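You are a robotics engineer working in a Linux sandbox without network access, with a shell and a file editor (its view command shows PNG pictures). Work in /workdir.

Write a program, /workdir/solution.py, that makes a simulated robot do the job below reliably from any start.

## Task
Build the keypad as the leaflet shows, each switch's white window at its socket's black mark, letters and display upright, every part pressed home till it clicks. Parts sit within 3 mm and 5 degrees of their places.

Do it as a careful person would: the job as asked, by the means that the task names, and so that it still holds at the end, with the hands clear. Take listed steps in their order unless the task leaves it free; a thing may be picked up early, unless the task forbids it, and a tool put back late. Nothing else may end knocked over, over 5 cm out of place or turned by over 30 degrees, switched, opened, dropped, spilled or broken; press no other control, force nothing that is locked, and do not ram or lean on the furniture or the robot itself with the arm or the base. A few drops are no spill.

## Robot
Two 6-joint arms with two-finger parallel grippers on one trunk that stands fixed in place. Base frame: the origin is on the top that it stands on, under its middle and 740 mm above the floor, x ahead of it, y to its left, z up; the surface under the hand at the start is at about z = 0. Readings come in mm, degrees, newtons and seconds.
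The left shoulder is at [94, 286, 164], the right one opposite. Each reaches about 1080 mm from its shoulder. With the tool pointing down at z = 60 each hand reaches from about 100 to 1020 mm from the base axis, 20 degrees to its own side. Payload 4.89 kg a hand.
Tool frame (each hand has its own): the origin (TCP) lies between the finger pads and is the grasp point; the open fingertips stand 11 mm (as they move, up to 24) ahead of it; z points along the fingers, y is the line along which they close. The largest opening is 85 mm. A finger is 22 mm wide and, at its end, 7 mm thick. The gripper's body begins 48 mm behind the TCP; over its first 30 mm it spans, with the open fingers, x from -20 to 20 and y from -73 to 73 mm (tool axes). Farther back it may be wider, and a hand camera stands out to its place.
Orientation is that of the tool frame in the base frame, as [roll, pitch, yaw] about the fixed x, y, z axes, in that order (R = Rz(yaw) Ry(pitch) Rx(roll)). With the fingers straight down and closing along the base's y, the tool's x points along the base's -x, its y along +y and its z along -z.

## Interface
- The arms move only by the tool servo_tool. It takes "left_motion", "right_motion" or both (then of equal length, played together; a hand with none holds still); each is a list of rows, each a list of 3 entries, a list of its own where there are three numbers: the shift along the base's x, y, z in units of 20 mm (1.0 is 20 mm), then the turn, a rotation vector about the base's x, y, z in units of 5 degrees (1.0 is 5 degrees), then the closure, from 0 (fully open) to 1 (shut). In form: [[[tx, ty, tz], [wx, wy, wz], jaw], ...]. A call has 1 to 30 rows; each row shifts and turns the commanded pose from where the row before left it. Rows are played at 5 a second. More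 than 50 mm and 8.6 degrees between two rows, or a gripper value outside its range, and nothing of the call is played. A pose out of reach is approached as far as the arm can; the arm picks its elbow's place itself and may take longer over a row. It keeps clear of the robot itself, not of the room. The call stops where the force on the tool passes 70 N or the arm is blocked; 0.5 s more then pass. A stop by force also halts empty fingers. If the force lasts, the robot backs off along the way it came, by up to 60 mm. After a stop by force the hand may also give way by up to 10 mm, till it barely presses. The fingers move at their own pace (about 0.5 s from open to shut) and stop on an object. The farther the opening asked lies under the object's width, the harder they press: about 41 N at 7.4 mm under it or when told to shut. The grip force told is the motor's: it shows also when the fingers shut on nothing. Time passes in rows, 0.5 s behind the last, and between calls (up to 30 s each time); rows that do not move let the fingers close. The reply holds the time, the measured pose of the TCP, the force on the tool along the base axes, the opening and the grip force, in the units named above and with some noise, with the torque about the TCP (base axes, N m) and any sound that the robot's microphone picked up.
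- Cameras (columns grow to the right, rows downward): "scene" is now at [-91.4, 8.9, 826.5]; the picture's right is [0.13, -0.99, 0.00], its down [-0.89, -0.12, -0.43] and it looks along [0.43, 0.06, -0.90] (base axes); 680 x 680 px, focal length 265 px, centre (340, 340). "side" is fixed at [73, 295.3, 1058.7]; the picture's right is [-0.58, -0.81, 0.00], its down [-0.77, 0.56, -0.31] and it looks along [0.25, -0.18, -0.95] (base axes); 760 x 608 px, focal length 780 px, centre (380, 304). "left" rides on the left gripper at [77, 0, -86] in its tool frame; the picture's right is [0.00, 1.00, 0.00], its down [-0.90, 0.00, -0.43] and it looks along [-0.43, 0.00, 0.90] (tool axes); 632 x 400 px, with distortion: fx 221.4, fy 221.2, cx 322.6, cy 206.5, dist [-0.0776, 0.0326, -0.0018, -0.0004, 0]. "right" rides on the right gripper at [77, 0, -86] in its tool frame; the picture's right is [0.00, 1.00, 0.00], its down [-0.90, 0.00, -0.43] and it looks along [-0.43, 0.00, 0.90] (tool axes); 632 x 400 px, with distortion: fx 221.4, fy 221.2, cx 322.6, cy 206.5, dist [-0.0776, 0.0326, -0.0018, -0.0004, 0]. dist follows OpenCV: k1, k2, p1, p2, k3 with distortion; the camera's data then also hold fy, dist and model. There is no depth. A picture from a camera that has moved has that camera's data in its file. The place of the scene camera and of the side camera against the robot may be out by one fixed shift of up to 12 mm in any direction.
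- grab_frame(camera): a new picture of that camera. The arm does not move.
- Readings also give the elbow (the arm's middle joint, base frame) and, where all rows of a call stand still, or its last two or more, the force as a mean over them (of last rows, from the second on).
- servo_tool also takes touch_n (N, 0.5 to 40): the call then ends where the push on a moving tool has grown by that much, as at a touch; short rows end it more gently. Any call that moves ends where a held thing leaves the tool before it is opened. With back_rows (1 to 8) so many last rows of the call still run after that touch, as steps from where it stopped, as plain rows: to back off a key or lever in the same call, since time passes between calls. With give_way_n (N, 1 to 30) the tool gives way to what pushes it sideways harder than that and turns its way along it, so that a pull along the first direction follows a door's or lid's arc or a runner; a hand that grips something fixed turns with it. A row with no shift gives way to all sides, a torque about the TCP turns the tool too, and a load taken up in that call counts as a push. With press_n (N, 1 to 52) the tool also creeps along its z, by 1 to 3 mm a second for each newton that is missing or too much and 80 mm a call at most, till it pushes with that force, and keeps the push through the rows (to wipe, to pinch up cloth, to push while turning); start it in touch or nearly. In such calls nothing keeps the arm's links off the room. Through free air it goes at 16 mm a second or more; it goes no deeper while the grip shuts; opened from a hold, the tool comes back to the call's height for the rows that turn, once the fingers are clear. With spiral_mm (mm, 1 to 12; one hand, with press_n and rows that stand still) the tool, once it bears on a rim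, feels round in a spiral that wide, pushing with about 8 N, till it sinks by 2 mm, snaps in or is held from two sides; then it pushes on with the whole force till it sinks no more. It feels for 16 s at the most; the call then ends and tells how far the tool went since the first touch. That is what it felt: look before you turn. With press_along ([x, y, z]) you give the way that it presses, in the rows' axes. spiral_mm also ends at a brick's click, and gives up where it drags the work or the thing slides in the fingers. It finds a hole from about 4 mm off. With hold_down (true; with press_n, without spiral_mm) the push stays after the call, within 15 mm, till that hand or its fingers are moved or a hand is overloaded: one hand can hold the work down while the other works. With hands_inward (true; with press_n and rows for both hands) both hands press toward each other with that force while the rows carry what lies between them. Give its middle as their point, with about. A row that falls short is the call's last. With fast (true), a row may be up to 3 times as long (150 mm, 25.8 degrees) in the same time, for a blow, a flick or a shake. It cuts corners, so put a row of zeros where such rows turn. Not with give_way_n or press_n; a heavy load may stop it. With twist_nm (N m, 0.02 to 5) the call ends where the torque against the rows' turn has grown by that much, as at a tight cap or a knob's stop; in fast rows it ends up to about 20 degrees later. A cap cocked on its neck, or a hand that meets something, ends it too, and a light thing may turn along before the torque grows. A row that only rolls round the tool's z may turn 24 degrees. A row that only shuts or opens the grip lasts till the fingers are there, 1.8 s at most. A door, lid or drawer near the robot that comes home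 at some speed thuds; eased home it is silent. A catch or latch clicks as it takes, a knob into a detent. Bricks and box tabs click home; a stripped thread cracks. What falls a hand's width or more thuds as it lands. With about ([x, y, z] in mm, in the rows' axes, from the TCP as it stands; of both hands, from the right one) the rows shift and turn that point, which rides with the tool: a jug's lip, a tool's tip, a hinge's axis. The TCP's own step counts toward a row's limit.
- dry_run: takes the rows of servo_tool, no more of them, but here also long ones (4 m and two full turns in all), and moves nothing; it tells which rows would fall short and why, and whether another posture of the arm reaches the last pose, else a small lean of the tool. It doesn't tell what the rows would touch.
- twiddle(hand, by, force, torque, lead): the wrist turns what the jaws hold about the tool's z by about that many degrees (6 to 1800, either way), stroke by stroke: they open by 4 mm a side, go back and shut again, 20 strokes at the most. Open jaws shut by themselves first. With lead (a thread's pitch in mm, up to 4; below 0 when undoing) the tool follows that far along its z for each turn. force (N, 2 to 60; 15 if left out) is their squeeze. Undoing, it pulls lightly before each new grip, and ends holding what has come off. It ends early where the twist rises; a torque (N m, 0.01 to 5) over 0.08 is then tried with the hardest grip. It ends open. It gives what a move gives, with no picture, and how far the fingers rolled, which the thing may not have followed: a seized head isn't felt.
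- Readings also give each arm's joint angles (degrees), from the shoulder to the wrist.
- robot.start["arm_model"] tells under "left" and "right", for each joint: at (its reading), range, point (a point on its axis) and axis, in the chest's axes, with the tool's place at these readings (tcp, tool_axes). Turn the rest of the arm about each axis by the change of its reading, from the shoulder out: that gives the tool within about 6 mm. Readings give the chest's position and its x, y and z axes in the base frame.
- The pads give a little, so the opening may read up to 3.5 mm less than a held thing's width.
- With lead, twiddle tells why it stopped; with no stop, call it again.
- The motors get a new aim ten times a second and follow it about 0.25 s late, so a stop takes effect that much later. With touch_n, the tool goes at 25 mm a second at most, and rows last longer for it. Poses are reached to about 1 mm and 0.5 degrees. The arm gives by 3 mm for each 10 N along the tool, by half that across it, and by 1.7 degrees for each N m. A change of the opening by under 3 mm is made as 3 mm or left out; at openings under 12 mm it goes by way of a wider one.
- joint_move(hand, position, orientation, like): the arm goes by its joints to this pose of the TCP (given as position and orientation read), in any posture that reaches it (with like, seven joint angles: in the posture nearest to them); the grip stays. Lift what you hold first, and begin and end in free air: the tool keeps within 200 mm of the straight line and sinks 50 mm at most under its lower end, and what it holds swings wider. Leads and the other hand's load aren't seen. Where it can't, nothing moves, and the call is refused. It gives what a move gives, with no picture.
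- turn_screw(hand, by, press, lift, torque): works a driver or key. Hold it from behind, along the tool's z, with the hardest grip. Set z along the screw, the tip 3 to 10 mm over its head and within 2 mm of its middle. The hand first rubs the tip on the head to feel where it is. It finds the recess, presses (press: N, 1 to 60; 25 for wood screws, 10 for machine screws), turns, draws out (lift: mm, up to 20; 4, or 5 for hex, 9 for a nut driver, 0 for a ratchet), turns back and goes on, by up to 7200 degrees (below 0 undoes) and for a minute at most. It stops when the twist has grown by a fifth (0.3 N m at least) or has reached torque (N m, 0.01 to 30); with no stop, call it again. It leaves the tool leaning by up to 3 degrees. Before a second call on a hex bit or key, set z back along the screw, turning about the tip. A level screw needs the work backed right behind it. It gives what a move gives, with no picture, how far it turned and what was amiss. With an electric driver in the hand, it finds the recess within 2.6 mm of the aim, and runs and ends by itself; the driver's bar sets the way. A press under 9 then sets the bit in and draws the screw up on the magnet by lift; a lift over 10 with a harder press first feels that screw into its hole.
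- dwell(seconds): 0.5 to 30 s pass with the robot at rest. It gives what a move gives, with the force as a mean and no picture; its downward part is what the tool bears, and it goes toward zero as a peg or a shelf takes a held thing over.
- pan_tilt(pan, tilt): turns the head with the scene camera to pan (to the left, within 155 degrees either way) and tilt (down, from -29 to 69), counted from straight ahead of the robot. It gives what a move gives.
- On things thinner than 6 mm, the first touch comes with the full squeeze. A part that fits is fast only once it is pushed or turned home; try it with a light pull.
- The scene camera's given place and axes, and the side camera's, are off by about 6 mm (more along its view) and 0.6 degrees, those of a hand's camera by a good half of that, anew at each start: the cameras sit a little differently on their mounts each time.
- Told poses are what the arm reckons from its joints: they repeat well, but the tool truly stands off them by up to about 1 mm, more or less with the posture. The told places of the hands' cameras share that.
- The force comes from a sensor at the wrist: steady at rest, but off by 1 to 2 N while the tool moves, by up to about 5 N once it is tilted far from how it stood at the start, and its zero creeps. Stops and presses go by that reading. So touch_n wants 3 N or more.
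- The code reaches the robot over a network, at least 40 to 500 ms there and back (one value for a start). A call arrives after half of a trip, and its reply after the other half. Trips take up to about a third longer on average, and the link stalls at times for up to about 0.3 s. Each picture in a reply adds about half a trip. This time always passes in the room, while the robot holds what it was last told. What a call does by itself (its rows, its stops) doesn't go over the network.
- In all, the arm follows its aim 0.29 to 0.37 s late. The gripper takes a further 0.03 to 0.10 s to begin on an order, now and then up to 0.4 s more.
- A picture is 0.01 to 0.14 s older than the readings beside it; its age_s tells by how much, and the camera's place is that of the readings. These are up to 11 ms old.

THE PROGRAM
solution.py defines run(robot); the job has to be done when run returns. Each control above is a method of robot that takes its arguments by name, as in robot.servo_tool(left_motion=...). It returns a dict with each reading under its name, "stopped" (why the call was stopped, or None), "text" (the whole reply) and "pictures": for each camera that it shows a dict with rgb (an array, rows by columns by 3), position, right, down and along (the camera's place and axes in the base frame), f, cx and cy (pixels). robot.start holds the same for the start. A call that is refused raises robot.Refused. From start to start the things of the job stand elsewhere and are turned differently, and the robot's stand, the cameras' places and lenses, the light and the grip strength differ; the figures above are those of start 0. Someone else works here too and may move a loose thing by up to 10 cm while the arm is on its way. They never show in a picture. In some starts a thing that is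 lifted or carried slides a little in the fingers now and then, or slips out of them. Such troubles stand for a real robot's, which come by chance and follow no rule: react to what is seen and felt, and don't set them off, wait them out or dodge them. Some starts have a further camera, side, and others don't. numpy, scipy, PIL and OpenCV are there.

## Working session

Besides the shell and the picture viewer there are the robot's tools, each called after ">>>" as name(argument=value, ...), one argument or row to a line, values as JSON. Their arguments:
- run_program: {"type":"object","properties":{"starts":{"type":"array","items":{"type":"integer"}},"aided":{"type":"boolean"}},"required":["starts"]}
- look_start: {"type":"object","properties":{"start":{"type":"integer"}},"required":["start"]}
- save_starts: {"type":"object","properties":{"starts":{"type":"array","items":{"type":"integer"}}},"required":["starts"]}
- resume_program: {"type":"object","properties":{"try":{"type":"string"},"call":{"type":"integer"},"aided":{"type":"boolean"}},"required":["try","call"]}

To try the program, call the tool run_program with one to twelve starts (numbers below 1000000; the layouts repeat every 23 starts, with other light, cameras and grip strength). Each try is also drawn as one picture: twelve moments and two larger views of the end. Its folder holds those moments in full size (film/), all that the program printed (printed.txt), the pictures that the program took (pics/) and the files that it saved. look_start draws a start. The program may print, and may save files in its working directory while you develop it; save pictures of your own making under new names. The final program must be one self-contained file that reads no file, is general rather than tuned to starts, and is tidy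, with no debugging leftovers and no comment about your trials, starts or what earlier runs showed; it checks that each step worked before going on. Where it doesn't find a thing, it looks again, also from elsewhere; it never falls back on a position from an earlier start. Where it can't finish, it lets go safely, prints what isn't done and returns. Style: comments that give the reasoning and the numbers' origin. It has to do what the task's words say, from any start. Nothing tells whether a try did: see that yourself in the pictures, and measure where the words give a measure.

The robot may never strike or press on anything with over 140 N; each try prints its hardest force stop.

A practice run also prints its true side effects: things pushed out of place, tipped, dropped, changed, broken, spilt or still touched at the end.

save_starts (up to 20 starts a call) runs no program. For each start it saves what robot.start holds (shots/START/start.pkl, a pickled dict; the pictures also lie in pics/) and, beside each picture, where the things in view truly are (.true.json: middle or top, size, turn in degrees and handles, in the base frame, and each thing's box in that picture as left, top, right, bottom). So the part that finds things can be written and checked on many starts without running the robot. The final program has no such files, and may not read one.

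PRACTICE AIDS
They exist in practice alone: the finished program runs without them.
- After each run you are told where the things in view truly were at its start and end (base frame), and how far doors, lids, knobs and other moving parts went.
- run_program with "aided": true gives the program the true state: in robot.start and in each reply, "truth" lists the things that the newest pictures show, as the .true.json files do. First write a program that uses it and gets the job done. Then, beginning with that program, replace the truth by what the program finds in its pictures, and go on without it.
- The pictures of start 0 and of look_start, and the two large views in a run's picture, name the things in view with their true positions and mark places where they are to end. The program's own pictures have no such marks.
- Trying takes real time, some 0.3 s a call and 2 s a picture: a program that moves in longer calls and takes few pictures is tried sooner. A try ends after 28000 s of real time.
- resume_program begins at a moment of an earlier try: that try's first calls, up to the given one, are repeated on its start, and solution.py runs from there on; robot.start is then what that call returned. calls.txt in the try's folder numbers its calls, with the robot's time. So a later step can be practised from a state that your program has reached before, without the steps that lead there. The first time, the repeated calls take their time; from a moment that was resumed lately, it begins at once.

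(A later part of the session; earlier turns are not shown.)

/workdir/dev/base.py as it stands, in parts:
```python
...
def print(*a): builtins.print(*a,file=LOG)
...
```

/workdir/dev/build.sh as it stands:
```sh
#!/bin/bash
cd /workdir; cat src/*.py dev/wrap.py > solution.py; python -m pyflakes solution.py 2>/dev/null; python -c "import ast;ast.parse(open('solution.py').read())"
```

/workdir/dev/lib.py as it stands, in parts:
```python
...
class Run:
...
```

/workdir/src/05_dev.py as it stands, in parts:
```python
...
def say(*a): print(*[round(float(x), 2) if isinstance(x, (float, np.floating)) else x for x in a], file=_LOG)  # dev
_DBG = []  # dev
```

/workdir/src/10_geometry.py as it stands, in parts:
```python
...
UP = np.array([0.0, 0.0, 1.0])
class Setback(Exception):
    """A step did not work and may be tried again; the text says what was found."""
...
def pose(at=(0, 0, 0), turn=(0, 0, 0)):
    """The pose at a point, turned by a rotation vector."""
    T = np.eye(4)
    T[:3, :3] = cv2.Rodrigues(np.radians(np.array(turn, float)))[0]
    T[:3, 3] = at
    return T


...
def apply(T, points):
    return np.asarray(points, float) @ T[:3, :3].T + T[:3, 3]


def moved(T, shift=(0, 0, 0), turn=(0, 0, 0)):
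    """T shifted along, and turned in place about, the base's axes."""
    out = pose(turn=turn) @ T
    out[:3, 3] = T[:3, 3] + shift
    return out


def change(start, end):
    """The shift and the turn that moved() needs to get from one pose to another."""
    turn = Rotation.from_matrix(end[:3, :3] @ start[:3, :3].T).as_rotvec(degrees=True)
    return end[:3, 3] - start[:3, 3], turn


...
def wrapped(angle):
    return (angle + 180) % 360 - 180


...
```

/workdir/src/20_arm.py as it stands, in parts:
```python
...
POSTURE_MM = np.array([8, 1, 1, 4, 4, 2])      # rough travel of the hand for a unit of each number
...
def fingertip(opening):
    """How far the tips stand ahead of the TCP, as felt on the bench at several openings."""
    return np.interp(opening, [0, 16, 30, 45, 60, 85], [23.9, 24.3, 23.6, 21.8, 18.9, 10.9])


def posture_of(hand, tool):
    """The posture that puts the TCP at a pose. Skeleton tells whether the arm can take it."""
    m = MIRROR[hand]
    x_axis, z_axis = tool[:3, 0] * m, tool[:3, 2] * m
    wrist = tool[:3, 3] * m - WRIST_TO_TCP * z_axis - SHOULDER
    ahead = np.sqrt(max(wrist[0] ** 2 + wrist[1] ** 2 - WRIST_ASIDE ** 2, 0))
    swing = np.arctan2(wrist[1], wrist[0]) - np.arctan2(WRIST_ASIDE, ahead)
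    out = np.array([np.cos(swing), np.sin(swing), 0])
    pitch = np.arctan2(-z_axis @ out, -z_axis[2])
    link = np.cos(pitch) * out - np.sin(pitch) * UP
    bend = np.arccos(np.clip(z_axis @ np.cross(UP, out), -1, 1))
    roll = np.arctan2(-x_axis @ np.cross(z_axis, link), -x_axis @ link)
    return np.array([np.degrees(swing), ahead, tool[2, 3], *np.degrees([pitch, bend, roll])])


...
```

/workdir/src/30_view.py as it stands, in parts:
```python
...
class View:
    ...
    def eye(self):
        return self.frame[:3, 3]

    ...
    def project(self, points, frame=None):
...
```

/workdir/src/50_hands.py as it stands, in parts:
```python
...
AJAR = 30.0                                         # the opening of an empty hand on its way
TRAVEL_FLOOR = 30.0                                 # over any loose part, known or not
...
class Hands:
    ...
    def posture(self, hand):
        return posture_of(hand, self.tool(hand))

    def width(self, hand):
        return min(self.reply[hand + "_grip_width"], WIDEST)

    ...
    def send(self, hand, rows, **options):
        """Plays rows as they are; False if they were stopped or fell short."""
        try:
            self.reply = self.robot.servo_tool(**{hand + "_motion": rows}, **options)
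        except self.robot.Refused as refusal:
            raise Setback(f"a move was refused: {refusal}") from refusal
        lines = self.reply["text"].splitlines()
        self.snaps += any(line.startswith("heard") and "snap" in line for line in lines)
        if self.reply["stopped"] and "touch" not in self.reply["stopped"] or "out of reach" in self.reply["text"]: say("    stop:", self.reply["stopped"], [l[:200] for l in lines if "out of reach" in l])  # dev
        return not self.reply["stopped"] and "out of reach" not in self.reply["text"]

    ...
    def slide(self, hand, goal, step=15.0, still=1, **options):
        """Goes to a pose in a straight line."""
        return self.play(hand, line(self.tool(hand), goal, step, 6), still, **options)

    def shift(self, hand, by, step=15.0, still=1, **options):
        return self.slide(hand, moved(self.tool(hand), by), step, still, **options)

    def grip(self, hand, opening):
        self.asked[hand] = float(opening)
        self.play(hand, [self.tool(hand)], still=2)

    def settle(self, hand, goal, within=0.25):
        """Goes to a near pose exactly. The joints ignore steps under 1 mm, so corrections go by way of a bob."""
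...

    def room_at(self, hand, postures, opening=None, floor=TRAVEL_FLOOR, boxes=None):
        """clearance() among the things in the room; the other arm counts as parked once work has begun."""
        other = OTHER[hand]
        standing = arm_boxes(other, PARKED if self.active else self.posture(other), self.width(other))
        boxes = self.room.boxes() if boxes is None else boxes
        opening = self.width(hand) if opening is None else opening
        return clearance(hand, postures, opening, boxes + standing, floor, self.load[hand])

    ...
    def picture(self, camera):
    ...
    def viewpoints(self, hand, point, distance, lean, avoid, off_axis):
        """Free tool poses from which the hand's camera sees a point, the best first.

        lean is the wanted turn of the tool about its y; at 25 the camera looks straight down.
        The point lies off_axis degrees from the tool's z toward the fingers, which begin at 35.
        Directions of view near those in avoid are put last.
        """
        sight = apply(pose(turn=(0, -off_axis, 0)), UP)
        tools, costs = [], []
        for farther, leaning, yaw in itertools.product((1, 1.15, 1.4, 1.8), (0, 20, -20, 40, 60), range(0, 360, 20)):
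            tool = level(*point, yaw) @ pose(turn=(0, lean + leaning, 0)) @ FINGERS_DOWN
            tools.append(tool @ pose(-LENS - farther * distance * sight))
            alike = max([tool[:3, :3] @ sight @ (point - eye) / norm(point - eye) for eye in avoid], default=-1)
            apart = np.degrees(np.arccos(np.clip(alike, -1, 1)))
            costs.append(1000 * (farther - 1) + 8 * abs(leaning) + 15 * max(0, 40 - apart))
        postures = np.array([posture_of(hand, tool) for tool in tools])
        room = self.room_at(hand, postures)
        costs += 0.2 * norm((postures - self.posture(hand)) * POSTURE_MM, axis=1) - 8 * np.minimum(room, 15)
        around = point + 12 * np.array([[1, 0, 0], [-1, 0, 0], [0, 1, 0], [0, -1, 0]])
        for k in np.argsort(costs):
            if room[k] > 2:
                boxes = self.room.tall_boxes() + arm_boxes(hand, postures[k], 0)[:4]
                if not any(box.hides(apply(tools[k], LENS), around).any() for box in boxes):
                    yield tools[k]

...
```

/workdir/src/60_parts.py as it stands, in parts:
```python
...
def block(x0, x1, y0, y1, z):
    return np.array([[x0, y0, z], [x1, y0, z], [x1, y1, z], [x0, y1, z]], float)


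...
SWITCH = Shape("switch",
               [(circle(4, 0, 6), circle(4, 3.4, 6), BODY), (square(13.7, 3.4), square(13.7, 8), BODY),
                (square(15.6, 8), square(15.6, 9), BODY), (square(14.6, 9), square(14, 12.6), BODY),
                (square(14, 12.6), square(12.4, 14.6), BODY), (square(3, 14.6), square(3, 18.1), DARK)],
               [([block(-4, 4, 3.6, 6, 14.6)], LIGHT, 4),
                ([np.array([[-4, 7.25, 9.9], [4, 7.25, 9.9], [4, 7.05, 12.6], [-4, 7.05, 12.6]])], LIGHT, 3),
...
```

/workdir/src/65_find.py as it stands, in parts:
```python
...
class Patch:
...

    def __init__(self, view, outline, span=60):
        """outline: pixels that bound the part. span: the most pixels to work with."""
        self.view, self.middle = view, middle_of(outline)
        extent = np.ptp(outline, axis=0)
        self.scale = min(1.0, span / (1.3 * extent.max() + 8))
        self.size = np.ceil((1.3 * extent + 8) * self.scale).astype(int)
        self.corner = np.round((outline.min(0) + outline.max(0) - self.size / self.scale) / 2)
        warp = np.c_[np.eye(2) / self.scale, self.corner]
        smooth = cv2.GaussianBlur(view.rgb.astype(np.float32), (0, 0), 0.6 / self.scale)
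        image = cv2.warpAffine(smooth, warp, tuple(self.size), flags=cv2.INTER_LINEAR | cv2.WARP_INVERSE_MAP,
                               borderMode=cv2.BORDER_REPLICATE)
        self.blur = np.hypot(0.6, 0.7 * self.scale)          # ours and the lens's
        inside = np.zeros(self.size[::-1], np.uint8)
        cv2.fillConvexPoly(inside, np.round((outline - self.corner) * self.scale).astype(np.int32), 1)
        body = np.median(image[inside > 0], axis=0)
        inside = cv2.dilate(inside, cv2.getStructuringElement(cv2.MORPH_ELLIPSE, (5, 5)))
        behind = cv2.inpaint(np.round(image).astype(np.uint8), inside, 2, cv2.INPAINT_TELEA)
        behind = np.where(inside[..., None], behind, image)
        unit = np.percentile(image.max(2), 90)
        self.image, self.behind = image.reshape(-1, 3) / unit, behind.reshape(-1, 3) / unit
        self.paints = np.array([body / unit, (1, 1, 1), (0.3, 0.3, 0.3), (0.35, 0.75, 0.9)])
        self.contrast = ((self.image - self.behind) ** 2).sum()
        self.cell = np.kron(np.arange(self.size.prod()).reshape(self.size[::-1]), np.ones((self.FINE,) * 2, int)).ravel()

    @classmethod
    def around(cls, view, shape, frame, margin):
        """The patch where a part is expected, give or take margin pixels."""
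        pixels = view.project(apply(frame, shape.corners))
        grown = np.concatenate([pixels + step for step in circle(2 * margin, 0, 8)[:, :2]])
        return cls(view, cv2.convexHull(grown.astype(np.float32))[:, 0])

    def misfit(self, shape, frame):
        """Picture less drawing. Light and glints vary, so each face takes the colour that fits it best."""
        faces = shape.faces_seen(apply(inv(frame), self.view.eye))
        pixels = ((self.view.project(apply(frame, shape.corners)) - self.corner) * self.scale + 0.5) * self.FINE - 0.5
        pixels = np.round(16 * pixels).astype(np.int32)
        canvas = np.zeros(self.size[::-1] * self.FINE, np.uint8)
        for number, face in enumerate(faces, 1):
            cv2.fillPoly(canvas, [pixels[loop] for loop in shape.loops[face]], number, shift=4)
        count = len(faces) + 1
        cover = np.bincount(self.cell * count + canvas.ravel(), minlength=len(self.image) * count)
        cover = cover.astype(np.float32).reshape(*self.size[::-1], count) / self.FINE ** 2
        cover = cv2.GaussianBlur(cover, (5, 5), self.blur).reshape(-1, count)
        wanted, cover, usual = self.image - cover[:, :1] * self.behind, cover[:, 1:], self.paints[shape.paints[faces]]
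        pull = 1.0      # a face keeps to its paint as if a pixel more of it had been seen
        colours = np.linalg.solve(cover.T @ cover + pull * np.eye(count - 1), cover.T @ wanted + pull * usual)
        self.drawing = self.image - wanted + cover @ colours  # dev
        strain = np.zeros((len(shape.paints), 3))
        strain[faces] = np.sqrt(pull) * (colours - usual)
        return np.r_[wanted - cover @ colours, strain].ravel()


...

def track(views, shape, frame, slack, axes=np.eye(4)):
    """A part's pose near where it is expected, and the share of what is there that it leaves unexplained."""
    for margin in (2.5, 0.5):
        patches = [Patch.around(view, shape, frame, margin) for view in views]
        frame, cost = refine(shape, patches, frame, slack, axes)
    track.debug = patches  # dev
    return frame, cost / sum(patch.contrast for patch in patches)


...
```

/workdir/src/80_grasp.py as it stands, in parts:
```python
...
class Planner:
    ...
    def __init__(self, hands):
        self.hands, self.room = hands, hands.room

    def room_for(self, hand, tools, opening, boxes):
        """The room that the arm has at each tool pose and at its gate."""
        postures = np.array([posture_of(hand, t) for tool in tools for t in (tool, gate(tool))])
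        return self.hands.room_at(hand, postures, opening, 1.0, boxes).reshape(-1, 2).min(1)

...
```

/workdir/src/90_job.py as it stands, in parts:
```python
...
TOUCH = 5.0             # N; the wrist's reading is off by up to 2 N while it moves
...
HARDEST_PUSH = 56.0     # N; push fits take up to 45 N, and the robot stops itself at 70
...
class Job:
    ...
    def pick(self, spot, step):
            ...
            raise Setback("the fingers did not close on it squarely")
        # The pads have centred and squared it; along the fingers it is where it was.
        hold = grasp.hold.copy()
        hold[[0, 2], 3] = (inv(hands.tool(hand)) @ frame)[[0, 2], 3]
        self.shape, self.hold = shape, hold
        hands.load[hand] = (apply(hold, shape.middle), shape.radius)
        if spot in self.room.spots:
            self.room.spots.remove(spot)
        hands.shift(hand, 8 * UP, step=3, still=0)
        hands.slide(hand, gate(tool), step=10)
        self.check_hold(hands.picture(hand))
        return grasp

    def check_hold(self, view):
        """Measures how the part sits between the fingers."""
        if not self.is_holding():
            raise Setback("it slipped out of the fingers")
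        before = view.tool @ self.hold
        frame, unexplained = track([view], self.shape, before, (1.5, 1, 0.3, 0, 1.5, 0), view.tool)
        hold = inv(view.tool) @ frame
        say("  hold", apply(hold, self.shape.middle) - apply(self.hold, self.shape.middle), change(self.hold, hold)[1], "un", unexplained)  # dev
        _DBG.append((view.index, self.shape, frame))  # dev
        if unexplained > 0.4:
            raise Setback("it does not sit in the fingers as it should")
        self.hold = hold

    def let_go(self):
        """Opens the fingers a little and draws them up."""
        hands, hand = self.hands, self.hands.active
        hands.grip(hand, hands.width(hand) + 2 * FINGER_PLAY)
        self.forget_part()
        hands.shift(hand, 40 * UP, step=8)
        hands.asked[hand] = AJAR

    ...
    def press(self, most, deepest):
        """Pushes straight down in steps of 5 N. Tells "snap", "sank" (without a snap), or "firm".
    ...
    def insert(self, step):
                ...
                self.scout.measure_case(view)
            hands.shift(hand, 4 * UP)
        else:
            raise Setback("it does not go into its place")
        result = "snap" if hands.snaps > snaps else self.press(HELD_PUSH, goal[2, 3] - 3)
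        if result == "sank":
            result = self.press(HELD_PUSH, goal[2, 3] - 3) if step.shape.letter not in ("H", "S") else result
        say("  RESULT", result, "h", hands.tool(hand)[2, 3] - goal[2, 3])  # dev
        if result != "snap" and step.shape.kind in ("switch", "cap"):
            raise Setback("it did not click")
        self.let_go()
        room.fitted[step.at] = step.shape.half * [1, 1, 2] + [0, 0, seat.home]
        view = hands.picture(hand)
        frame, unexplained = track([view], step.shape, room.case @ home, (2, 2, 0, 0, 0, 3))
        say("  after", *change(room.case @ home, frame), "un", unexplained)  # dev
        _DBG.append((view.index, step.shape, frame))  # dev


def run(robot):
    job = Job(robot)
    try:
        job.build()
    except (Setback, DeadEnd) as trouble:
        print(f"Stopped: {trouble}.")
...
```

View /workdir/tmp/a.png

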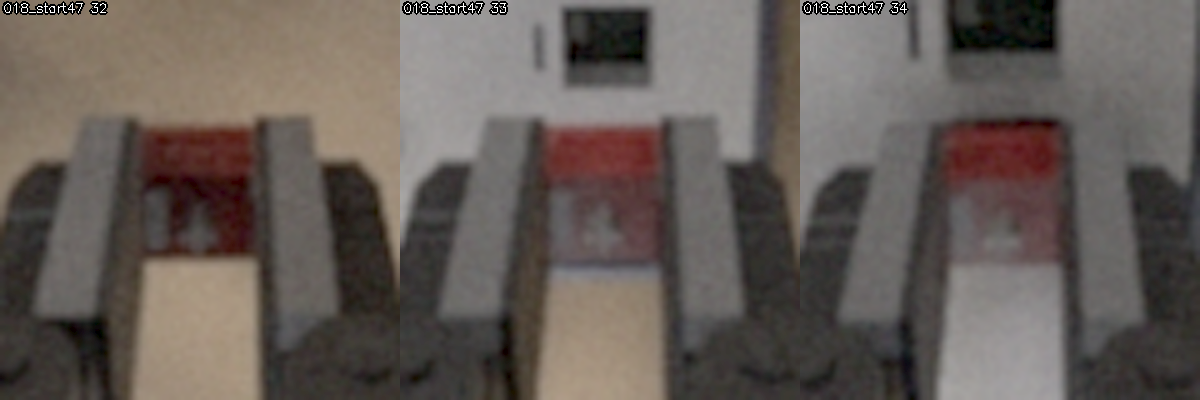

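```bash
cd /workdir; python - <<'E'
import re
def sub(f,a,b,n=1):
    s=open(f).read(); assert s.count(a)>=1,(f,a); open(f,'w').write(s.replace(a,b) if n==0 else s.replace(a,b,n))
sub('src/20_arm.py',"return np.array([np.degrees(swing), ahead","return np.array([wrapped(np.degrees(swing)), ahead")
sub('src/50_hands.py',"def room_at(self, hand, postures, opening=None, floor=TRAVEL_FLOOR, boxes=None):","def room_at(self, hand, postures, opening=None, floor=TRAVEL_FLOOR, boxes=None, loaded=True):")
sub('src/50_hands.py',"boxes + standing, floor, self.load[hand])","boxes + standing, floor, self.load[hand] if loaded else None)")
sub('src/50_hands.py','"touch" not in self.reply["stopped"]','"as much as was asked" not in self.reply["stopped"]')
sub('src/80_grasp.py',"opening, 1.0, boxes)","opening, 1.0, boxes, loaded=False)")
sub('src/50_hands.py',"""        costs += 0.2 * norm((postures - self.posture(hand)) * POSTURE_MM, axis=1) - 8 * np.minimum(room, 15)
""","""        costs += 0.2 * norm((postures - self.posture(hand)) * POSTURE_MM, axis=1) - 8 * np.minimum(room, 15)
        costs += 8 * np.maximum(postures[:, 0] - 100, 0)        # swung that far, the arm is boxed in by the mast
""")
f='src/65_find.py'
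sub(f,'''    def __init__(self, view, outline, span=60):
        """outline: pixels that bound the part. span: the most pixels to work with."""
''','''    def __init__(self, view, outline, span=60, window=None):
        """outline: pixels that bound the part. span: the most pixels to work with.

        window: pixels that bound what the fingers leave to be seen.
        """
''')
sub(f,'''        inside = np.zeros(self.size[::-1], np.uint8)
        cv2.fillConvexPoly(inside, np.round((outline - self.corner) * self.scale).astype(np.int32), 1)
        body = np.median(image[inside > 0], axis=0)
        inside = cv2.dilate(inside, cv2.getStructuringElement(cv2.MORPH_ELLIPSE, (5, 5)))
''','''        inside = self.mask(outline)
        shown = np.ones_like(inside) if window is None else self.mask(window)
        body = np.median(image[inside & shown > 0], axis=0)
        inside = cv2.dilate(inside, cv2.getStructuringElement(cv2.MORPH_ELLIPSE, (5, 5))) | 1 - shown
''')
sub(f,'''        self.image, self.behind = image.reshape(-1, 3) / unit, behind.reshape(-1, 3) / unit
''','''        self.shown = np.flatnonzero(shown)
        self.image, self.behind = image[shown > 0] / unit, behind[shown > 0] / unit
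''')
sub(f,'''    @classmethod
    def around(cls, view, shape, frame, margin):
''','''    def mask(self, outline):
        corners = np.round((outline - self.corner) * self.scale).astype(np.int32)
        return cv2.fillConvexPoly(np.zeros(self.size[::-1], np.uint8), corners, 1)

    @classmethod
    def around(cls, view, shape, frame, margin, window=None):
''')
sub(f,"return cls(view, cv2.convexHull(grown.astype(np.float32))[:, 0])","return cls(view, cv2.convexHull(grown.astype(np.float32))[:, 0], window=window)")
sub(f,"minlength=len(self.image) * count)","minlength=self.size.prod() * count)")
sub(f,"self.blur).reshape(-1, count)","self.blur).reshape(-1, count)[self.shown]")
sub(f,"def track(views, shape, frame, slack, axes=np.eye(4)):","def track(views, shape, frame, slack, axes=np.eye(4), window=None):")
sub(f,"Patch.around(view, shape, frame, margin) for view in views]","Patch.around(view, shape, frame, margin, window) for view in views]")
f='src/90_job.py'
sub(f,'''        frame, unexplained = track([view], self.shape, before, (1.5, 1, 0.3, 0, 1.5, 0), view.tool)
''','''        half = self.hands.width(view.hand) / 2 - 1
        window = view.project(apply(view.tool, block(-40, 40, -half, half, fingertip(2 * half))))
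        frame, unexplained = track([view], self.shape, before, (1.5, 1, 0, 0, 0, 0), view.tool, window)
''')
sub(f,'''        _DBG.append((view.index, self.shape, frame))  # dev
        if unexplained > 0.4:
            raise Setback("it does not sit in the fingers as it should")
        self.hold = hold
''','''        _DBG.append((view.index, self.shape, before))  # dev
        if unexplained > 0.6:
            raise Setback("it does not sit in the fingers as it should")
''')
sub(f,'''        hands.shift(hand, 8 * UP, step=3, still=0)
''','''        self.check_hold(hands.picture(hand))
        hands.shift(hand, 8 * UP, step=3, still=0)
''')
sub(f,'''        if result != "snap" and step.shape.kind in ("switch", "cap"):
            raise Setback("it did not click")
        self.let_go()
''','''        if result != "snap" and step.shape.kind in ("switch", "cap"):
            raise Setback("it did not click")
        self.let_go()
        if result != "snap":
            top = room.case @ home @ pose(2 * step.shape.middle)
            tool = hands.tool(hand); tool[:3, 3] = top[:3, 3] + fingertip(0) * UP
            hands.grip(hand, 0)
            hands.settle(hand, moved(tool, 8 * UP))
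            hands.slide(hand, moved(tool, -3 * UP), step=1, touch_n=TOUCH)
            say("  tip touch", *change(tool, hands.tool(hand)))
            result = self.press(HARDEST_PUSH, tool[2, 3] - 4)
            say("  RESULT2", result, *change(tool, hands.tool(hand)))
            hands.shift(hand, 30 * UP, step=8)
            hands.grip(hand, AJAR)
''')
E
cd dev; cat > x.py <<'E'
from lib import *
r=Run('018_start47'); F=r.d['dbg'][0][2]
v=r[32]
for i,n,F in r.d['dbg'][1:]:
    v=r[i]; half=v.width/2-1
    H=inv(v.tool)@F; 
    window=v.project(apply(v.tool,block(-40,40,-half,half,fingertip(2*half))))
    if i==32: H0=pose(H[:3,3]*[1,0,1]+[-.6,0,.2])@pose(turn=np.round(Rotation.from_matrix(H[:3,:3]).as_rotvec(degrees=True)/90)*90)
    f,un=track([v],SWITCH,v.tool@H0,(1.5,1,0,0,0,0),v.tool,window); print(i,H0[:3,3],change(H0,inv(v.tool)@f),un)
E
python x.py; cd ..; dev/build.sh
```

```text
32 [-2.28  0.   33.79] (array([ 0.8 , -0.36,  0.  ]), array([ 0., -0.,  0.])) 0.009135023974112576
33 [-2.28  0.   33.79] (array([-0.04, -0.18, -0.  ]), array([-0., -0.,  0.])) 0.011343154852696121
34 [-2.28  0.   33.79] (array([ 0.97, -0.15,  0.  ]), array([ 0., -0.,  0.])) 0.02757305594063275
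```

>>> run_program(
  starts=[46,49,51],
  aided=true,
)

```text
start 46: the program ran to its end; ended at 1655 s after 1115 calls; force stops 0; side effects: none; picture: runs/019_start46/film.png
truly, at the start (base frame, mm): keypad case middle [287.0, 22.0, 18.0], turned -97.0 degrees; key switch middle [468.0, 334.0, 9.0], turned -165.0 degrees; key switch middle [247.0, 447.0, 9.0], turned -139.0 degrees; key switch middle [337.0, 383.0, 9.0], turned -139.0 degrees; key switch middle [166.0, 240.0, 9.0], turned -48.0 degrees; key switch middle [149.0, 319.0, 9.0], turned -55.0 degrees; key switch middle [374.0, 218.0, 15.0], turned -64.0 degrees; key switch middle [36.0, 295.0, 9.0], turned 113.0 degrees; key switch middle [357.0, 465.0, 9.0], turned 24.0 degrees; score display middle [398.0, -28.0, 6.0], turned 128.0 degrees; tall keycap middle [376.0, -368.0, 6.0], turned 51.0 degrees; tall keycap middle [93.0, -243.0, 6.0], turned -40.0 degrees; tall keycap middle [189.0, 7.0, 6.0], turned 138.0 degrees; tall keycap middle [304.0, -260.0, 6.0], turned 76.0 degrees; tall keycap middle [539.0, -240.0, 6.0], turned -153.0 degrees; tall keycap middle [304.0, -300.0, 6.0], turned 132.0 degrees
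truly, at the end (base frame, mm): keypad case middle [287.0, 22.0, 18.0], turned -97.0 degrees; key switch middle [278.0, 105.0, 23.0], turned -97.0 degrees; key switch middle [275.0, 86.0, 23.0], turned -97.0 degrees; key switch middle [273.0, 67.0, 23.0], turned -97.0 degrees; key switch middle [271.0, 48.0, 23.0], turned -97.0 degrees; key switch middle [265.0, 0.0, 23.0], turned -97.0 degrees; key switch middle [263.0, -19.0, 23.0], turned -97.0 degrees; key switch middle [261.0, -38.0, 23.0], turned -97.0 degrees; key switch middle [258.0, -57.0, 23.0], turned -97.0 degrees; score display middle [311.0, 19.0, 28.0], turned -97.0 degrees; tall keycap middle [278.0, 105.0, 34.0], turned -97.0 degrees; tall keycap middle [275.0, 86.0, 34.0], turned -97.0 degrees; tall keycap middle [273.0, 67.0, 34.0], turned -97.0 degrees; tall keycap middle [271.0, 48.0, 34.0], turned -97.0 degrees; tall keycap middle [265.0, 0.0, 34.0], turned -97.0 degrees; tall keycap middle [263.0, -19.0, 34.0], turned -97.0 degrees
the green cap: it did not click
Not fitted: []

start 49: the program ran to its end; ended at 1613 s after 1008 calls; force stops 1, the hardest at 70 N; side effects: none; picture: runs/019_start49/film.png
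truly, at the start (base frame, mm): keypad case middle [213.0, 3.0, 18.0], turned 179.0 degrees; key switch middle [295.0, 117.0, 9.0], turned 62.0 degrees; key switch middle [196.0, 197.0, 9.0], turned -153.0 degrees; key switch middle [331.0, 330.0, 15.0], turned -89.0 degrees; key switch middle [193.0, 247.0, 9.0], turned 118.0 degrees; key switch middle [171.0, 387.0, 9.0], turned -156.0 degrees; key switch middle [378.0, 170.0, 9.0], turned -59.0 degrees; key switch middle [179.0, 117.0, 9.0], turned -110.0 degrees; key switch middle [332.0, 295.0, 15.0], turned -89.0 degrees; score display middle [353.0, -256.0, 6.0], turned -158.0 degrees; tall keycap middle [386.0, -138.0, 6.0], turned -118.0 degrees; tall keycap middle [283.0, -288.0, 6.0], turned -35.0 degrees; tall keycap middle [324.0, -435.0, 6.0], turned -25.0 degrees; tall keycap middle [251.0, -96.0, 6.0], turned 27.0 degrees; tall keycap middle [125.0, -74.0, 6.0], turned 3.0 degrees; tall keycap middle [397.0, -74.0, 6.0], turned -80.0 degrees
truly, at the end (base frame, mm): keypad case middle [212.0, 3.0, 18.0], turned 179.0 degrees; key switch middle [293.0, 20.0, 23.0], turned 179.0 degrees; key switch middle [274.0, 21.0, 23.0], turned 179.0 degrees; key switch middle [255.0, 21.0, 23.0], turned 179.0 degrees; key switch middle [236.0, 21.0, 23.0], turned 179.0 degrees; key switch middle [188.0, 22.0, 23.0], turned 179.0 degrees; key switch middle [169.0, 22.0, 23.0], turned 179.0 degrees; key switch middle [150.0, 23.0, 23.0], turned 179.0 degrees; key switch middle [131.0, 23.0, 23.0], turned 179.0 degrees; score display middle [212.0, -21.0, 28.0], turned 179.0 degrees; tall keycap middle [293.0, 20.0, 34.0], turned 179.0 degrees; tall keycap middle [274.0, 21.0, 34.0], turned 179.0 degrees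; tall keycap middle [255.0, 21.0, 34.0], turned 179.0 degrees; tall keycap middle [236.0, 21.0, 34.0], turned 179.0 degrees; tall keycap middle [188.0, 22.0, 34.0], turned 179.0 degrees; tall keycap middle [169.0, 22.0, 34.0], turned 179.0 degrees
the green cap: it did not click
Not fitted: []

start 51: the program ran to its end; ended at 1589 s after 962 calls; force stops 0; side effects: none; picture: runs/019_start51/film.png
truly, at the start (base frame, mm): keypad case middle [219.0, 14.0, 18.0], turned 23.0 degrees; key switch middle [402.0, 270.0, 15.0], turned -62.0 degrees; key switch middle [101.0, 167.0, 9.0], turned -14.0 degrees; key switch middle [368.0, 408.0, 9.0], turned 80.0 degrees; key switch middle [179.0, 136.0, 9.0], turned -144.0 degrees; key switch middle [204.0, 248.0, 9.0], turned -90.0 degrees; key switch middle [443.0, 167.0, 9.0], turned 54.0 degrees; key switch middle [359.0, 168.0, 9.0], turned -53.0 degrees; key switch middle [386.0, 301.0, 15.0], turned -62.0 degrees; score display middle [369.0, -140.0, 6.0], turned 63.0 degrees; tall keycap middle [564.0, -266.0, 6.0], turned -147.0 degrees; tall keycap middle [404.0, -71.0, 6.0], turned 113.0 degrees; tall keycap middle [446.0, 14.0, 6.0], turned -164.0 degrees; tall keycap middle [314.0, -182.0, 6.0], turned 70.0 degrees; tall keycap middle [364.0, -441.0, 6.0], turned 149.0 degrees; tall keycap middle [321.0, -106.0, 6.0], turned -142.0 degrees
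truly, at the end (base frame, mm): keypad case middle [219.0, 15.0, 18.0], turned 23.0 degrees; key switch middle [152.0, -35.0, 23.0], turned 23.0 degrees; key switch middle [169.0, -27.0, 23.0], turned 23.0 degrees; key switch middle [187.0, -20.0, 23.0], turned 23.0 degrees; key switch middle [205.0, -12.0, 23.0], turned 23.0 degrees; key switch middle [249.0, 6.0, 23.0], turned 23.0 degrees; key switch middle [266.0, 14.0, 23.0], turned 23.0 degrees; key switch middle [284.0, 21.0, 23.0], turned 23.0 degrees; key switch middle [301.0, 29.0, 23.0], turned 23.0 degrees; score display middle [210.0, 37.0, 28.0], turned 23.0 degrees; tall keycap middle [152.0, -35.0, 34.0], turned 23.0 degrees; tall keycap middle [169.0, -27.0, 34.0], turned 23.0 degrees; tall keycap middle [187.0, -20.0, 34.0], turned 23.0 degrees; tall keycap middle [205.0, -12.0, 34.0], turned 23.0 degrees; tall keycap middle [249.0, 6.0, 34.0], turned 23.0 degrees; tall keycap middle [266.0, 14.0, 34.0], turned 23.0 degrees
Not fitted: []
```

```bash
cd /workdir; for s in 46 49 51; do echo "#### $s"; grep -E "^==|touch|RESULT|SETBACK|stop:|hold|after|tip|gone|no route|dry run" runs/019_start$s/log.txt | awk '/^==/{printf "\n%s",$0; next} /hold/{printf " H%s%s%s",$2,$3,$4; next} /touch/{printf " T%s,%s,%s", $2,$3,$4; next} /after/{next} {printf " |%s", substr($0,1,70)}' | cut -c1-330; echo; tail -1 runs/019_start$s/log.txt; done
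```

```text
#### 46

== the red switch t 173.9 H[0.30.40. H[0.4-0.1 H[0.8-0. T[,0.1,-0.4 |  RESULT snap h -0.31
== the yellow switch t 232.4 H[0.7-0.2 H[0.-0.1 H[0.70.20.
== the yellow switch t 284.0 H[-0.20.0. H[0.2-0.1 H[0.-0.5 T[,0.3,-0.1 |  RESULT snap h 0.57
== the green switch t 326.8 H[0.50.10. H[0.70.10. H[-0.4-0.0. T[-0.2,-0.3,1.8] |  RESULT snap h 0.56
== the blue switch t 382.9 H[0.20.10. H[0.30.4 H[0.70.4 T[0.3,0.,1.6] |  RESULT snap h 0.43
== the purple switch t 452.4 |    dry run: 20 left hand would fall short: row 20 (row 20: the arm wo |    dry run: 20 left hand would fall short: row 20 (row 20: the arm wo |    dry run: 22 left hand would fall short: row 22 (row 22: the arm wo |    dry run: 22 left hand would fall short: row 22 (row 22: the arm wo |    dry run:
== the purple switch t 521.7 H[-0.1-0.3-0. H[0.10.0. H[-0.9-0.0. T[-0.2,-0.4,1.7] |  RESULT snap h 0.35
== the orange switch t 572.7 H[0.1-0.4 H[-0.2-0.30. H[0.50. T[-0.3,-0.2,4.4] H[-0.3-0.5-0. T[0.6,0.6,4. T[,0.2,-0.1 T[-0.1,-0.5,1.4] |  RESULT snap h -0.05
== the teal switch t 644.0 |    dry run: 14 left hand would fall short: row 14 (row 14: the arm wo |    dry run: 16 left hand would fall short: row 16 (row 16: the arm wo |    dry run: 15 left hand would fall short: row 15 (row 15: the arm wo |    dry run: 14 left hand would fall short: row 13, 14 (row 13: the ar |    dry run: 2
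== the teal switch t 752.5 H[0.60.2 H[0.70.20. H[0.70.30. T[0.2,0.,1.2] |  RESULT snap h -0.12
== the pink switch t 822.5 H[-0.-0.10. H[0.40.0. H[0.3-0.2 T[-0.,0.4,1.5] |  RESULT snap h 0.41
== the display t 889.5 H[0.-0.4 H[0.5-0.7 H[0.0.2 T[-0.4,-0.2,1.3] |  RESULT snap h -0.12
== the blue cap t 937.4 H[-0.10.80. H[0.10.4 H[-0.4-0.40. T[0.6,0.5,1.2] |  RESULT snap h 0.13
== the white cap t 1004.6 H[-0.3-0.6-0. H[0.1-0.2 H[-0.-0.1-0. T[0.2,0.,0.3] |  RESULT snap h -0.94
== the pink cap t 1074.9 H[-0.0.0.] H[0.2-0.2 H[0.4-0.3 T[,0.4,-0.1 |  RESULT snap h -0.87
== the yellow cap t 1123.5 H[-0.30.4-0. H[0.10.2 H[-1.6-0.50. T[0.3,0.9,1.9] |  RESULT snap h 0.08
== the green cap t 1196.5 H[-0.20.4-0. H[-0.7-0.10. H[0.6-0.1
== the green cap t 1249.9 H[0.30.60. H[0.20.30. H[-0.4-0.30. T[0.7,0.3,1.8] |  RESULT sank h 0.98 |SETBACK it did not click H[0.30.3
== the green cap t 1310.4 H[-0.30.30. H[0.40.2 H[-0.40.1-0. T[-0.1,0.7,1.9] |  RESULT snap h -0.05
== the red cap t 1363.1 H[-0.1-0.10. H[-0.0.0.] H[-0.50.3-0. T[-0.2,-0.2,1.2] |  RESULT snap h -0.18
== the orange cap t 1415.0 H[1.20.20. H[-0.10.0. H[-0.20.30. T[,0.,-0.3 |  RESULT snap h -0.6
== the purple cap t 1466.7 H[0.4-0.1 H[0.30.1 H[0.40.3 T[-0.,0.3,0.8] |  RESULT snap h -0.28
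== the left knob t 1524.4 H[-0.40.1-0. H[-0.70.10. H[-0.60.10. T[,0.5,-0.2 |  RESULT snap h 0.9
== the right knob t 1575.2 H[0.60.20. H[-1.80.3-0. H[-0.10.0. T[0.6,0.8,8.5] H[0.3-0.3 T[0.4,0.8,2.2] |  RESULT sank h -1.28 Ttouch,[0.2,0.4 |  RESULT2 snap [-0.   0.1  0.9] [0. 0. 0.]

real 1421.21 cpu 164.91
#### 49

== the red switch t 192.3 H[-0.40.30. H[-0.10.0. H[-1.30.20. T[-0.5,0.3,5. H[0.80. T[,0.9,-0. |  RESULT snap h -0.13
== the yellow switch t 259.1 H[0.30.10. H[0.4-0.2 H[0.5-0. T[-0.2,0.3,1.7] |  RESULT snap h 0.57
== the green switch t 341.5 H[0.0.40. H[-0.20.2-0. H[-0.0.0.] T[-0.,-0.8,5.3] H[0.20.0. T[,0.1,-0. T[,0.6,-0.1 |  RESULT snap h 0.42
== the blue switch t 411.3 H[-0.20.50. H[0.30.1 H[-0.10.30. T[0.5,0.3,1.3] |  RESULT snap h 0.11
== the purple switch t 489.9 |    dry run: 17 left hand would fall short: row 17 (row 17: the arm wo |    dry run: 17 left hand would fall short: row 17 (row 17: the arm wo |    dry run: 6 left hand would fall short: row 6 (row 6: the arm would |    dry run: 7 left hand would fall short: row 7 (row 7: the arm would |    dry run:
== the purple switch t 560.1 H[0.70.20. H[0.60.50. H[-0.5-0.0. T[-0.2,-0.4,4. H[0.80.20. T[,0.2,-0. T[,0.7,-0.1 |  RESULT snap h 0.3
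== the orange switch t 628.8 H[0.2-0. H[-1.50.40. H[1.40.20. T[-0.1,-0.2,1.3] |  RESULT snap h 0.08
== the teal switch t 682.0 H[0.20.20. H[-0.0.30. H[1.0.1 T[-0.1,0.,1. |  RESULT snap h -0.3
== the pink switch t 729.4 H[0.-0. H[-1.20.2-0. H[0.20.70. T[0.1,0.1,0.9] |  RESULT snap h -0.64
== the display t 787.9 H[-0.4-0.40. H[-0.2-0.50. H[-0.6-0.60. T[0.1,0.3,1. |  RESULT snap h 0.02
== the blue cap t 857.0 H[-0.4-0.30. H[-0.0.-0.] H[-0.20.30. T[0.3,0.3,0.5] |  RESULT snap h -0.72
== the white cap t 914.0 H[-0.3-0.0. H[-0.20.20. H[-1.5-0.30. T[-0.6,0.3,2. |  RESULT snap h -0.04
== the pink cap t 971.4 H[0.40.40. H[0.40.4 H[1.-0.3
== the pink cap t 1023.5 H[0.30.1 H[0.5-0. H[-0.4-0.90. T[-0.4,0.2,1.8] |  RESULT snap h -0.18
== the yellow cap t 1095.7 H[0.80.20. H[0.30.40. H[0.8-0.6 T[-0.5,0.7,1.8] |  RESULT snap h 0.2
== the green cap t 1154.1 H[-0.10.40. H[-0.5-0.10. H[-1.0.1-0. T[1.2,0.3,1.5] |  RESULT sank h 0.83 |SETBACK it did not click H[-0.40.0.
== the green cap t 1221.4 H[0.10.10. H[0.3-0.2 H[0.50.0. T[,0.1,-0.2 |  RESULT snap h -0.43
== the red cap t 1300.1 H[0.6-0. H[0.80.1 H[1.70.10. T[,0.3,-0. |  RESULT snap h -0.2
== the orange cap t 1359.7 H[-0.1-0.-0. H[0.0.0.] H[0.20.2 T[,0.7,-0.5 H[-0.0.-0.] T[,0.6,-0.1 |  RESULT snap h 0.13
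== the purple cap t 1415.4 H[0.-0.3 H[0.1-0.1 H[0.70.20. T[,0.1,-0. |  RESULT snap h -1.33
== the left knob t 1465.5 H[0.5-0.5 H[0.2-0.5 H[0.2-0.2 T[-0.3,0.3,2.5] |  RESULT snap h 0.93
== the right knob t 1551.3 H[-0.20.50. H[-0.20.10. H[0.10.2 T[0.9,0.4,2.3] |  RESULT snap h -1.74

real 1393.25 cpu 143.24
#### 51

== the red switch t 197.8 H[-0.2-0.10. H[-0.90.20. H[-1.50.40. T[,0.,-0.2 H[0.20.20. T[-0.8,-0.3,4.2] T[0.4,0.,5.4] T[,0.5,-0.1 |  RESULT snap h 0.22
== the yellow switch t 303.5 H[0.2-0.1 H[-0.1-0.20. H[0.80.20. T[,0.2,-0.4 |  RESULT snap h -0.16
== the green switch t 367.8 H[0.20.10. H[-0.1-0.20. H[0.60.5 T[,0.2,-0.5 |  RESULT snap h 0.11
== the blue switch t 429.7 H[0.6-0.1 H[0.60.30. H[1.5-0.4 T[-0.,-0.4,1.8] |  RESULT snap h 0.31
== the purple switch t 493.1 H[-0.3-0.2-0. H[0.0.3 H[-0.7-0.0. T[,0.7,-0.2 |  RESULT snap h 0.35
== the orange switch t 581.8 H[0.4-0.5 H[0.60.20. H[1.0.1 T[,0.4,-0.7 |  RESULT snap h 0.43
== the teal switch t 654.1 H[0.3-0.1 H[0.6-0. H[0.10.6 T[-0.5,-0.5,4.3] H[1.60.4 T[-0.8,-0.4,3.9] T[,0.5,-0. T[,0.3,-0.6 |  RESULT snap h 0.34
== the pink switch t 744.1 |   gone pink [374.1 312.4   9. ] H[-0.3-0.10. H[-0.3-0.30. H[-1.0.60. T[-0.6,-0.4,3.8] H[-0.5-0.0. T[,0.2,-0.2 T[,0.4,-0.5 T[,0.,-0.2 |  RESULT snap h -0.11
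== the display t 854.7 H[0.10.40. H[-0.60.-0. H[0.40.3 T[0.,0.4,1.5] |  RESULT snap h 0.24
== the blue cap t 928.4 H[0.1-0.1 H[0.30.20. H[-0.2-0.2-0. T[,0.7,-0.1 |  RESULT snap h -0.44
== the white cap t 989.3 H[-0.5-0.0. H[-0.30.0. H[0.40.10. T[0.2,0.1,0.5] |  RESULT snap h -0.84
== the pink cap t 1037.4 H[0.10.40. H[0.50.0. H[-0.3-0.20. T[,0.7,-0.3 |  RESULT snap h -0.28
== the yellow cap t 1092.6 H[0.0.4 H[0.10.30. H[0.20.20. T[,0.2,-0.2 |  RESULT snap h -0.7
== the green cap t 1147.1 H[-0.10.20. H[-0.1-0.10. H[-0.7-0.40. T[-0.4,-0.2,3.1] H[-1.-0.40. T[1.1,0.2,0.6] |  RESULT snap h -0.64
== the red cap t 1219.5 H[0.10.5 H[-0.10.30. H[0.3-0.2 T[,0.3,-0.3 |  RESULT snap h -0.13
== the orange cap t 1278.8 H[-0.1-0.-0. H[0.-0.2 H[0.10.10. T[,0.2,-0.2 |  RESULT snap h -0.51
== the purple cap t 1332.0 H[-0.1-0.20. H[0.2-0. H[0.0.40. T[-0.3,-0.2,1.6] |  RESULT snap h -0.28
== the left knob t 1415.8 H[0.60.60. H[0.5-0. H[0.9-0.2 T[,0.3,-0.2 H[0.6-0.2 T[-0.1,-0.2,5.6] |  RESULT snap h 1.08
== the right knob t 1502.8 H[0.-0. H[-0.6-0.10. H[-0.3-0.40. T[-0.6,-1.,9.2] H[-0.4-0.4-0. T[-0.5,-0.2,9.5] T[,0.6,-0.6 T[,0.2,-0.5 |  RESULT snap h 0.67

real 1334.53 cpu 117.34
```

View /workdir/runs/019_start49/film.png

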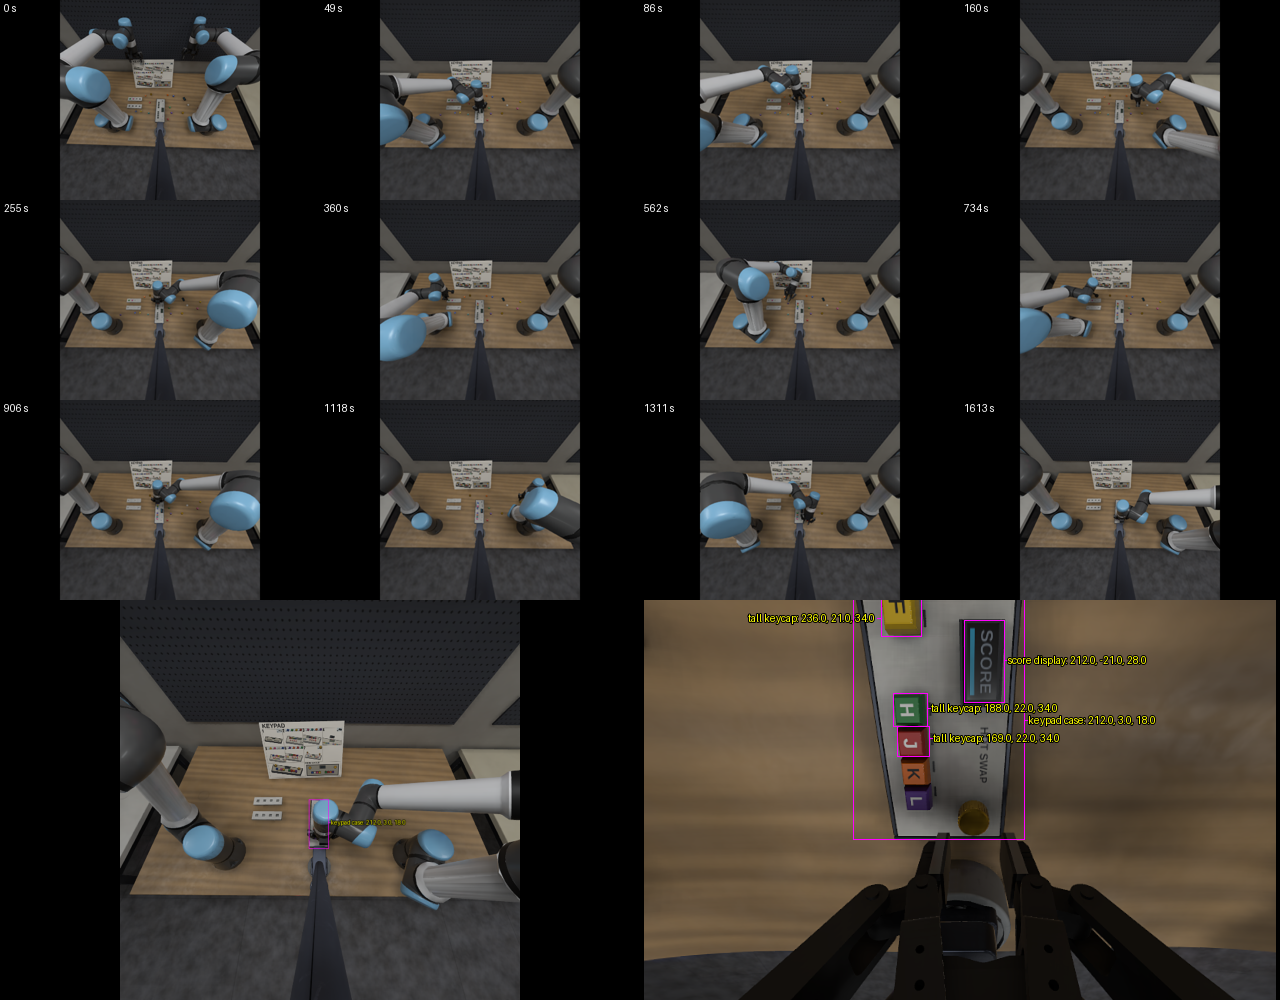

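```bash
cd /workdir; grep -n -i "70\b.*N\|stopped" runs/019_start49/calls.txt | grep -v "as much as" | head; head -3 runs/019_start49/calls.txt | cut -c1-200; echo; sed -n '/== the green cap/,/== the red cap/p' runs/019_start49/log.txt | grep -v "  pic" | cut -c1-150; echo ------; sed -n '/== the left knob/,$p' runs/019_start49/log.txt | grep -v "  pic" | cut -c1-150
```

```text
38:38 70.2 s dry_run
270:270 467.4 s dry_run
851:851 1370.8 s dry_run
1 1.6 s servo_tool
2 3.5 s servo_tool
3 3.7 s dry_run

== the green cap t 1154.1
  seen green cap [251.1 -96.2  -0.5] yaw 27.71 tilt 2.35 un 0.02 lead 0.93 size 19.93
  grasp right [ 39. 354.  27.  -0.  90.  11.] width 18.0 rest None
  pre [-0.7 -0.3  0. ] [ 0.   0.  -0.9] un 0.02
  at [0.4 0.3 0.5] [ 0.1 -0.   0.1] [-0.5 -0.5 -0.3]
  width 17.2 43.4 [-0.6 -0.8  0. ]
  hold [-0.1  0.4  0. ] [-0. -0. -0.] un 0.04
  hold [-0.5 -0.1  0. ] [-0.  0. -0.] un 0.03
  hold [-1.   0.1 -0. ] [-0.  0. -0.] un 0.02
   case -0.66 0.16 0.28 0.08 share 0.99
  touch [1.2 0.3 1.5] [ 0.1 -0.3 -0.1] [ 0.3 -0.4  0.3]
    push [-0.1  0.1  0. ] [ 1.9 -1.1  4.3] 17.2 0
    push [ 0.1  0.3 -0.8] [1.3 0.8 6.4] 17.2 0
  RESULT sank h 0.83
SETBACK it did not click
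  hold [-0.4  0.   0. ] [ 0.  0. -0.] un 0.01
  down [-0.1  0.4  0.1] [ 0.1 -0.1  0.1] [-0.5 -0.8  0. ] stopped in row 8 (right hand): the force on the tool changed by as much as was asked; the co
== the green cap t 1221.4
  seen green cap [199.7 125.8  -0.5] yaw 58.68 tilt 0.71 un 0.02 lead 0.97 size 17.35
  grasp left [ 40. 295.  27.  -0.  90. -82.] width 18.0 rest None
  pre [0.3 0.2 0. ] [0.  0.  0.1] un 0.03
  at [-0.6 -1.1 -0. ] [-0.2 -0.2 -0. ] [ 0.7 -0.3 -0.1]
  width 17.2 43.9 [ 0.3 -0.1 -0.7]
  hold [0.1 0.1 0. ] [ 0. -0. -0.] un 0.03
  hold [ 0.3 -0.2  0. ] [ 0. -0. -0.] un 0.01
  hold [0.5 0.  0. ] [ 0.  0. -0.] un 0.01
   case -0.33 -0.14 0.05 -0.08 share 0.99
  touch [ 0.1 -0.2  1.3] [-0.  -0.1 -0. ] [ 0.8 -0.1  0.3]
    push [-0.2  0.  -0.7] [-1.9  2.4  6.6] 17.2 0
    push [-0.2  0.  -0.7] [-2.   1.9  8.3] 17.2 0
    push [-0.2  0.1 -0.8] [-3.1  0.5 13.4] 17.2 0
      ! 799 ['heard: snap']
    push [-0.2  0.4 -1.9] [-1.2  2.1 15.8] 17.2 1
  RESULT snap h -0.43
  after [-1.4 -0.1  0. ] [0.  0.  2.1] un 0.06
== the red cap t 1300.1
------
== the left knob t 1465.5
  seen yellow knob [ 193.1 -224.4   -0.6] yaw 5.97 tilt 1.97 un 0.14 lead 0.18 size 24.16
  seen yellow knob [ 198.5 -217.2    9.4] yaw 89.82 tilt 96.69 un 0.15 lead 0.02 size 24.13
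  seen yellow knob [ 193.2 -223.9   -0.7] yaw 4.6 tilt 0.68 un 0.14 lead 0.28 size 23.86
  grasp right [ 31. 246.  30.   7.  97. 132.] width 21.61 rest None
  pre [0.2 0.2 0. ] [0. 0. 0.] un 0.02
  at [-0.1  0.2 -0.6] [ 0.1 -0.   0.2] [-0.6 -0.5 -1.5]
  width 21.6 43.9 [-1.  -0.2 -0.1]
  hold [ 0.5 -0.5  0. ] [-0. -0.  0.] un 0.01
  hold [ 0.2 -0.5  0. ] [ 0.  0. -0.] un 0.01
  hold [ 0.2 -0.2  0. ] [-0. -0.  0.] un 0.02
   case 1.26 0.23 -0.66 0.1 share 1.0
  touch [-0.3  0.3  2.5] [ 0.3 -0.  -0.2] [-1.  -0.8 -0.4]
    push [ 0.   0.1 -0.1] [-0.6 -0.8  5. ] 21.6 0
    push [ 0.   0.1 -0.2] [-1.6 -2.4 10.8] 21.6 0
    push [ 0.   0.  -0.3] [-2.9 -0.1 15.7] 21.6 0
    push [ 0.   0.  -0.3] [-3.5 -1.3 20.6] 21.6 0
      ! 961 ['heard: snap']
    push [-0.2  0.1 -1.6] [-1.4 -1.8 22.6] 21.2 1
  RESULT snap h 0.93
  after [-0.7 -0.4  0. ] [ 0.   0.  -3.9] un 0.08
== the right knob t 1551.3
  seen yellow knob [397.7 110.2   0.5] yaw 6.8 tilt 0.58 un 0.06 lead 1.17 size 24.19
  grasp right [ 45. 614.  29.   0.  90. 158.] width 21.61 rest None
  pre [0.5 0.1 0. ] [0. 0. 0.] un 0.1
  at [-0.5  0.5 -0.8] [ 0.   0.1 -0. ] [-0.7 -1.   0.3]
  width 21.6 43.9 [-0.8 -1.3 -0.2]
  hold [-0.2  0.5  0. ] [-0.  0.  0.] un 0.06
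  hold [-0.2  0.1  0. ] [-0.  0.  0.] un 0.06
  hold [ 0.1  0.2 -0. ] [-0.  0. -0.] un 0.02
   case 0.08 -0.34 -0.64 0.08 share 0.95
  touch [0.9 0.4 2.3] [0.1 0.2 0.1] [-0.8 -0.5  0.6]
    push [ 0.   0.1 -0.1] [-0.8 -1.2  4.1] 21.6 0
    push [-0.1  0.1 -0.2] [1.  0.2 9.7] 21.6 0
    push [ 0.1  0.2 -0.2] [-1.5 -0.9 15.2] 21.6 0
    push [ 0.1  0.2 -0.3] [-0.2 -2.7 21. ] 21.6 0
    push [-0.1  0.3 -0.8] [-0.1 -3.2 24.7] 21.6 0
    push [ 0.2  0.4 -2.2] [-0.7 -0.9 25.6] 21.6 0
    push [ 0.   0.  -0.1] [-0.4 -0.7  4.7] 21.6 0
    push [ 0.   0.  -0.2] [-1.5 -2.8 10.6] 21.6 0
    push [-0.1  0.  -0.2] [ 0.8 -1.  15.4] 21.6 0
    push [ 0.   0.  -0.3] [-2.5 -2.8 21.3] 21.6 0
    push [ 0.   0.  -0.5] [-0.2 -3.8 26.4] 21.6 0
      ! 1004 ['heard: snap']
    push [-0.2 -0.4 -2.1] [-0.9 -2.5 27.5] 21.6 1
  RESULT snap h -1.74
  after [1.  0.3 0. ] [0.  0.  3.3] un 0.03
real 1393.25 cpu 143.24
```

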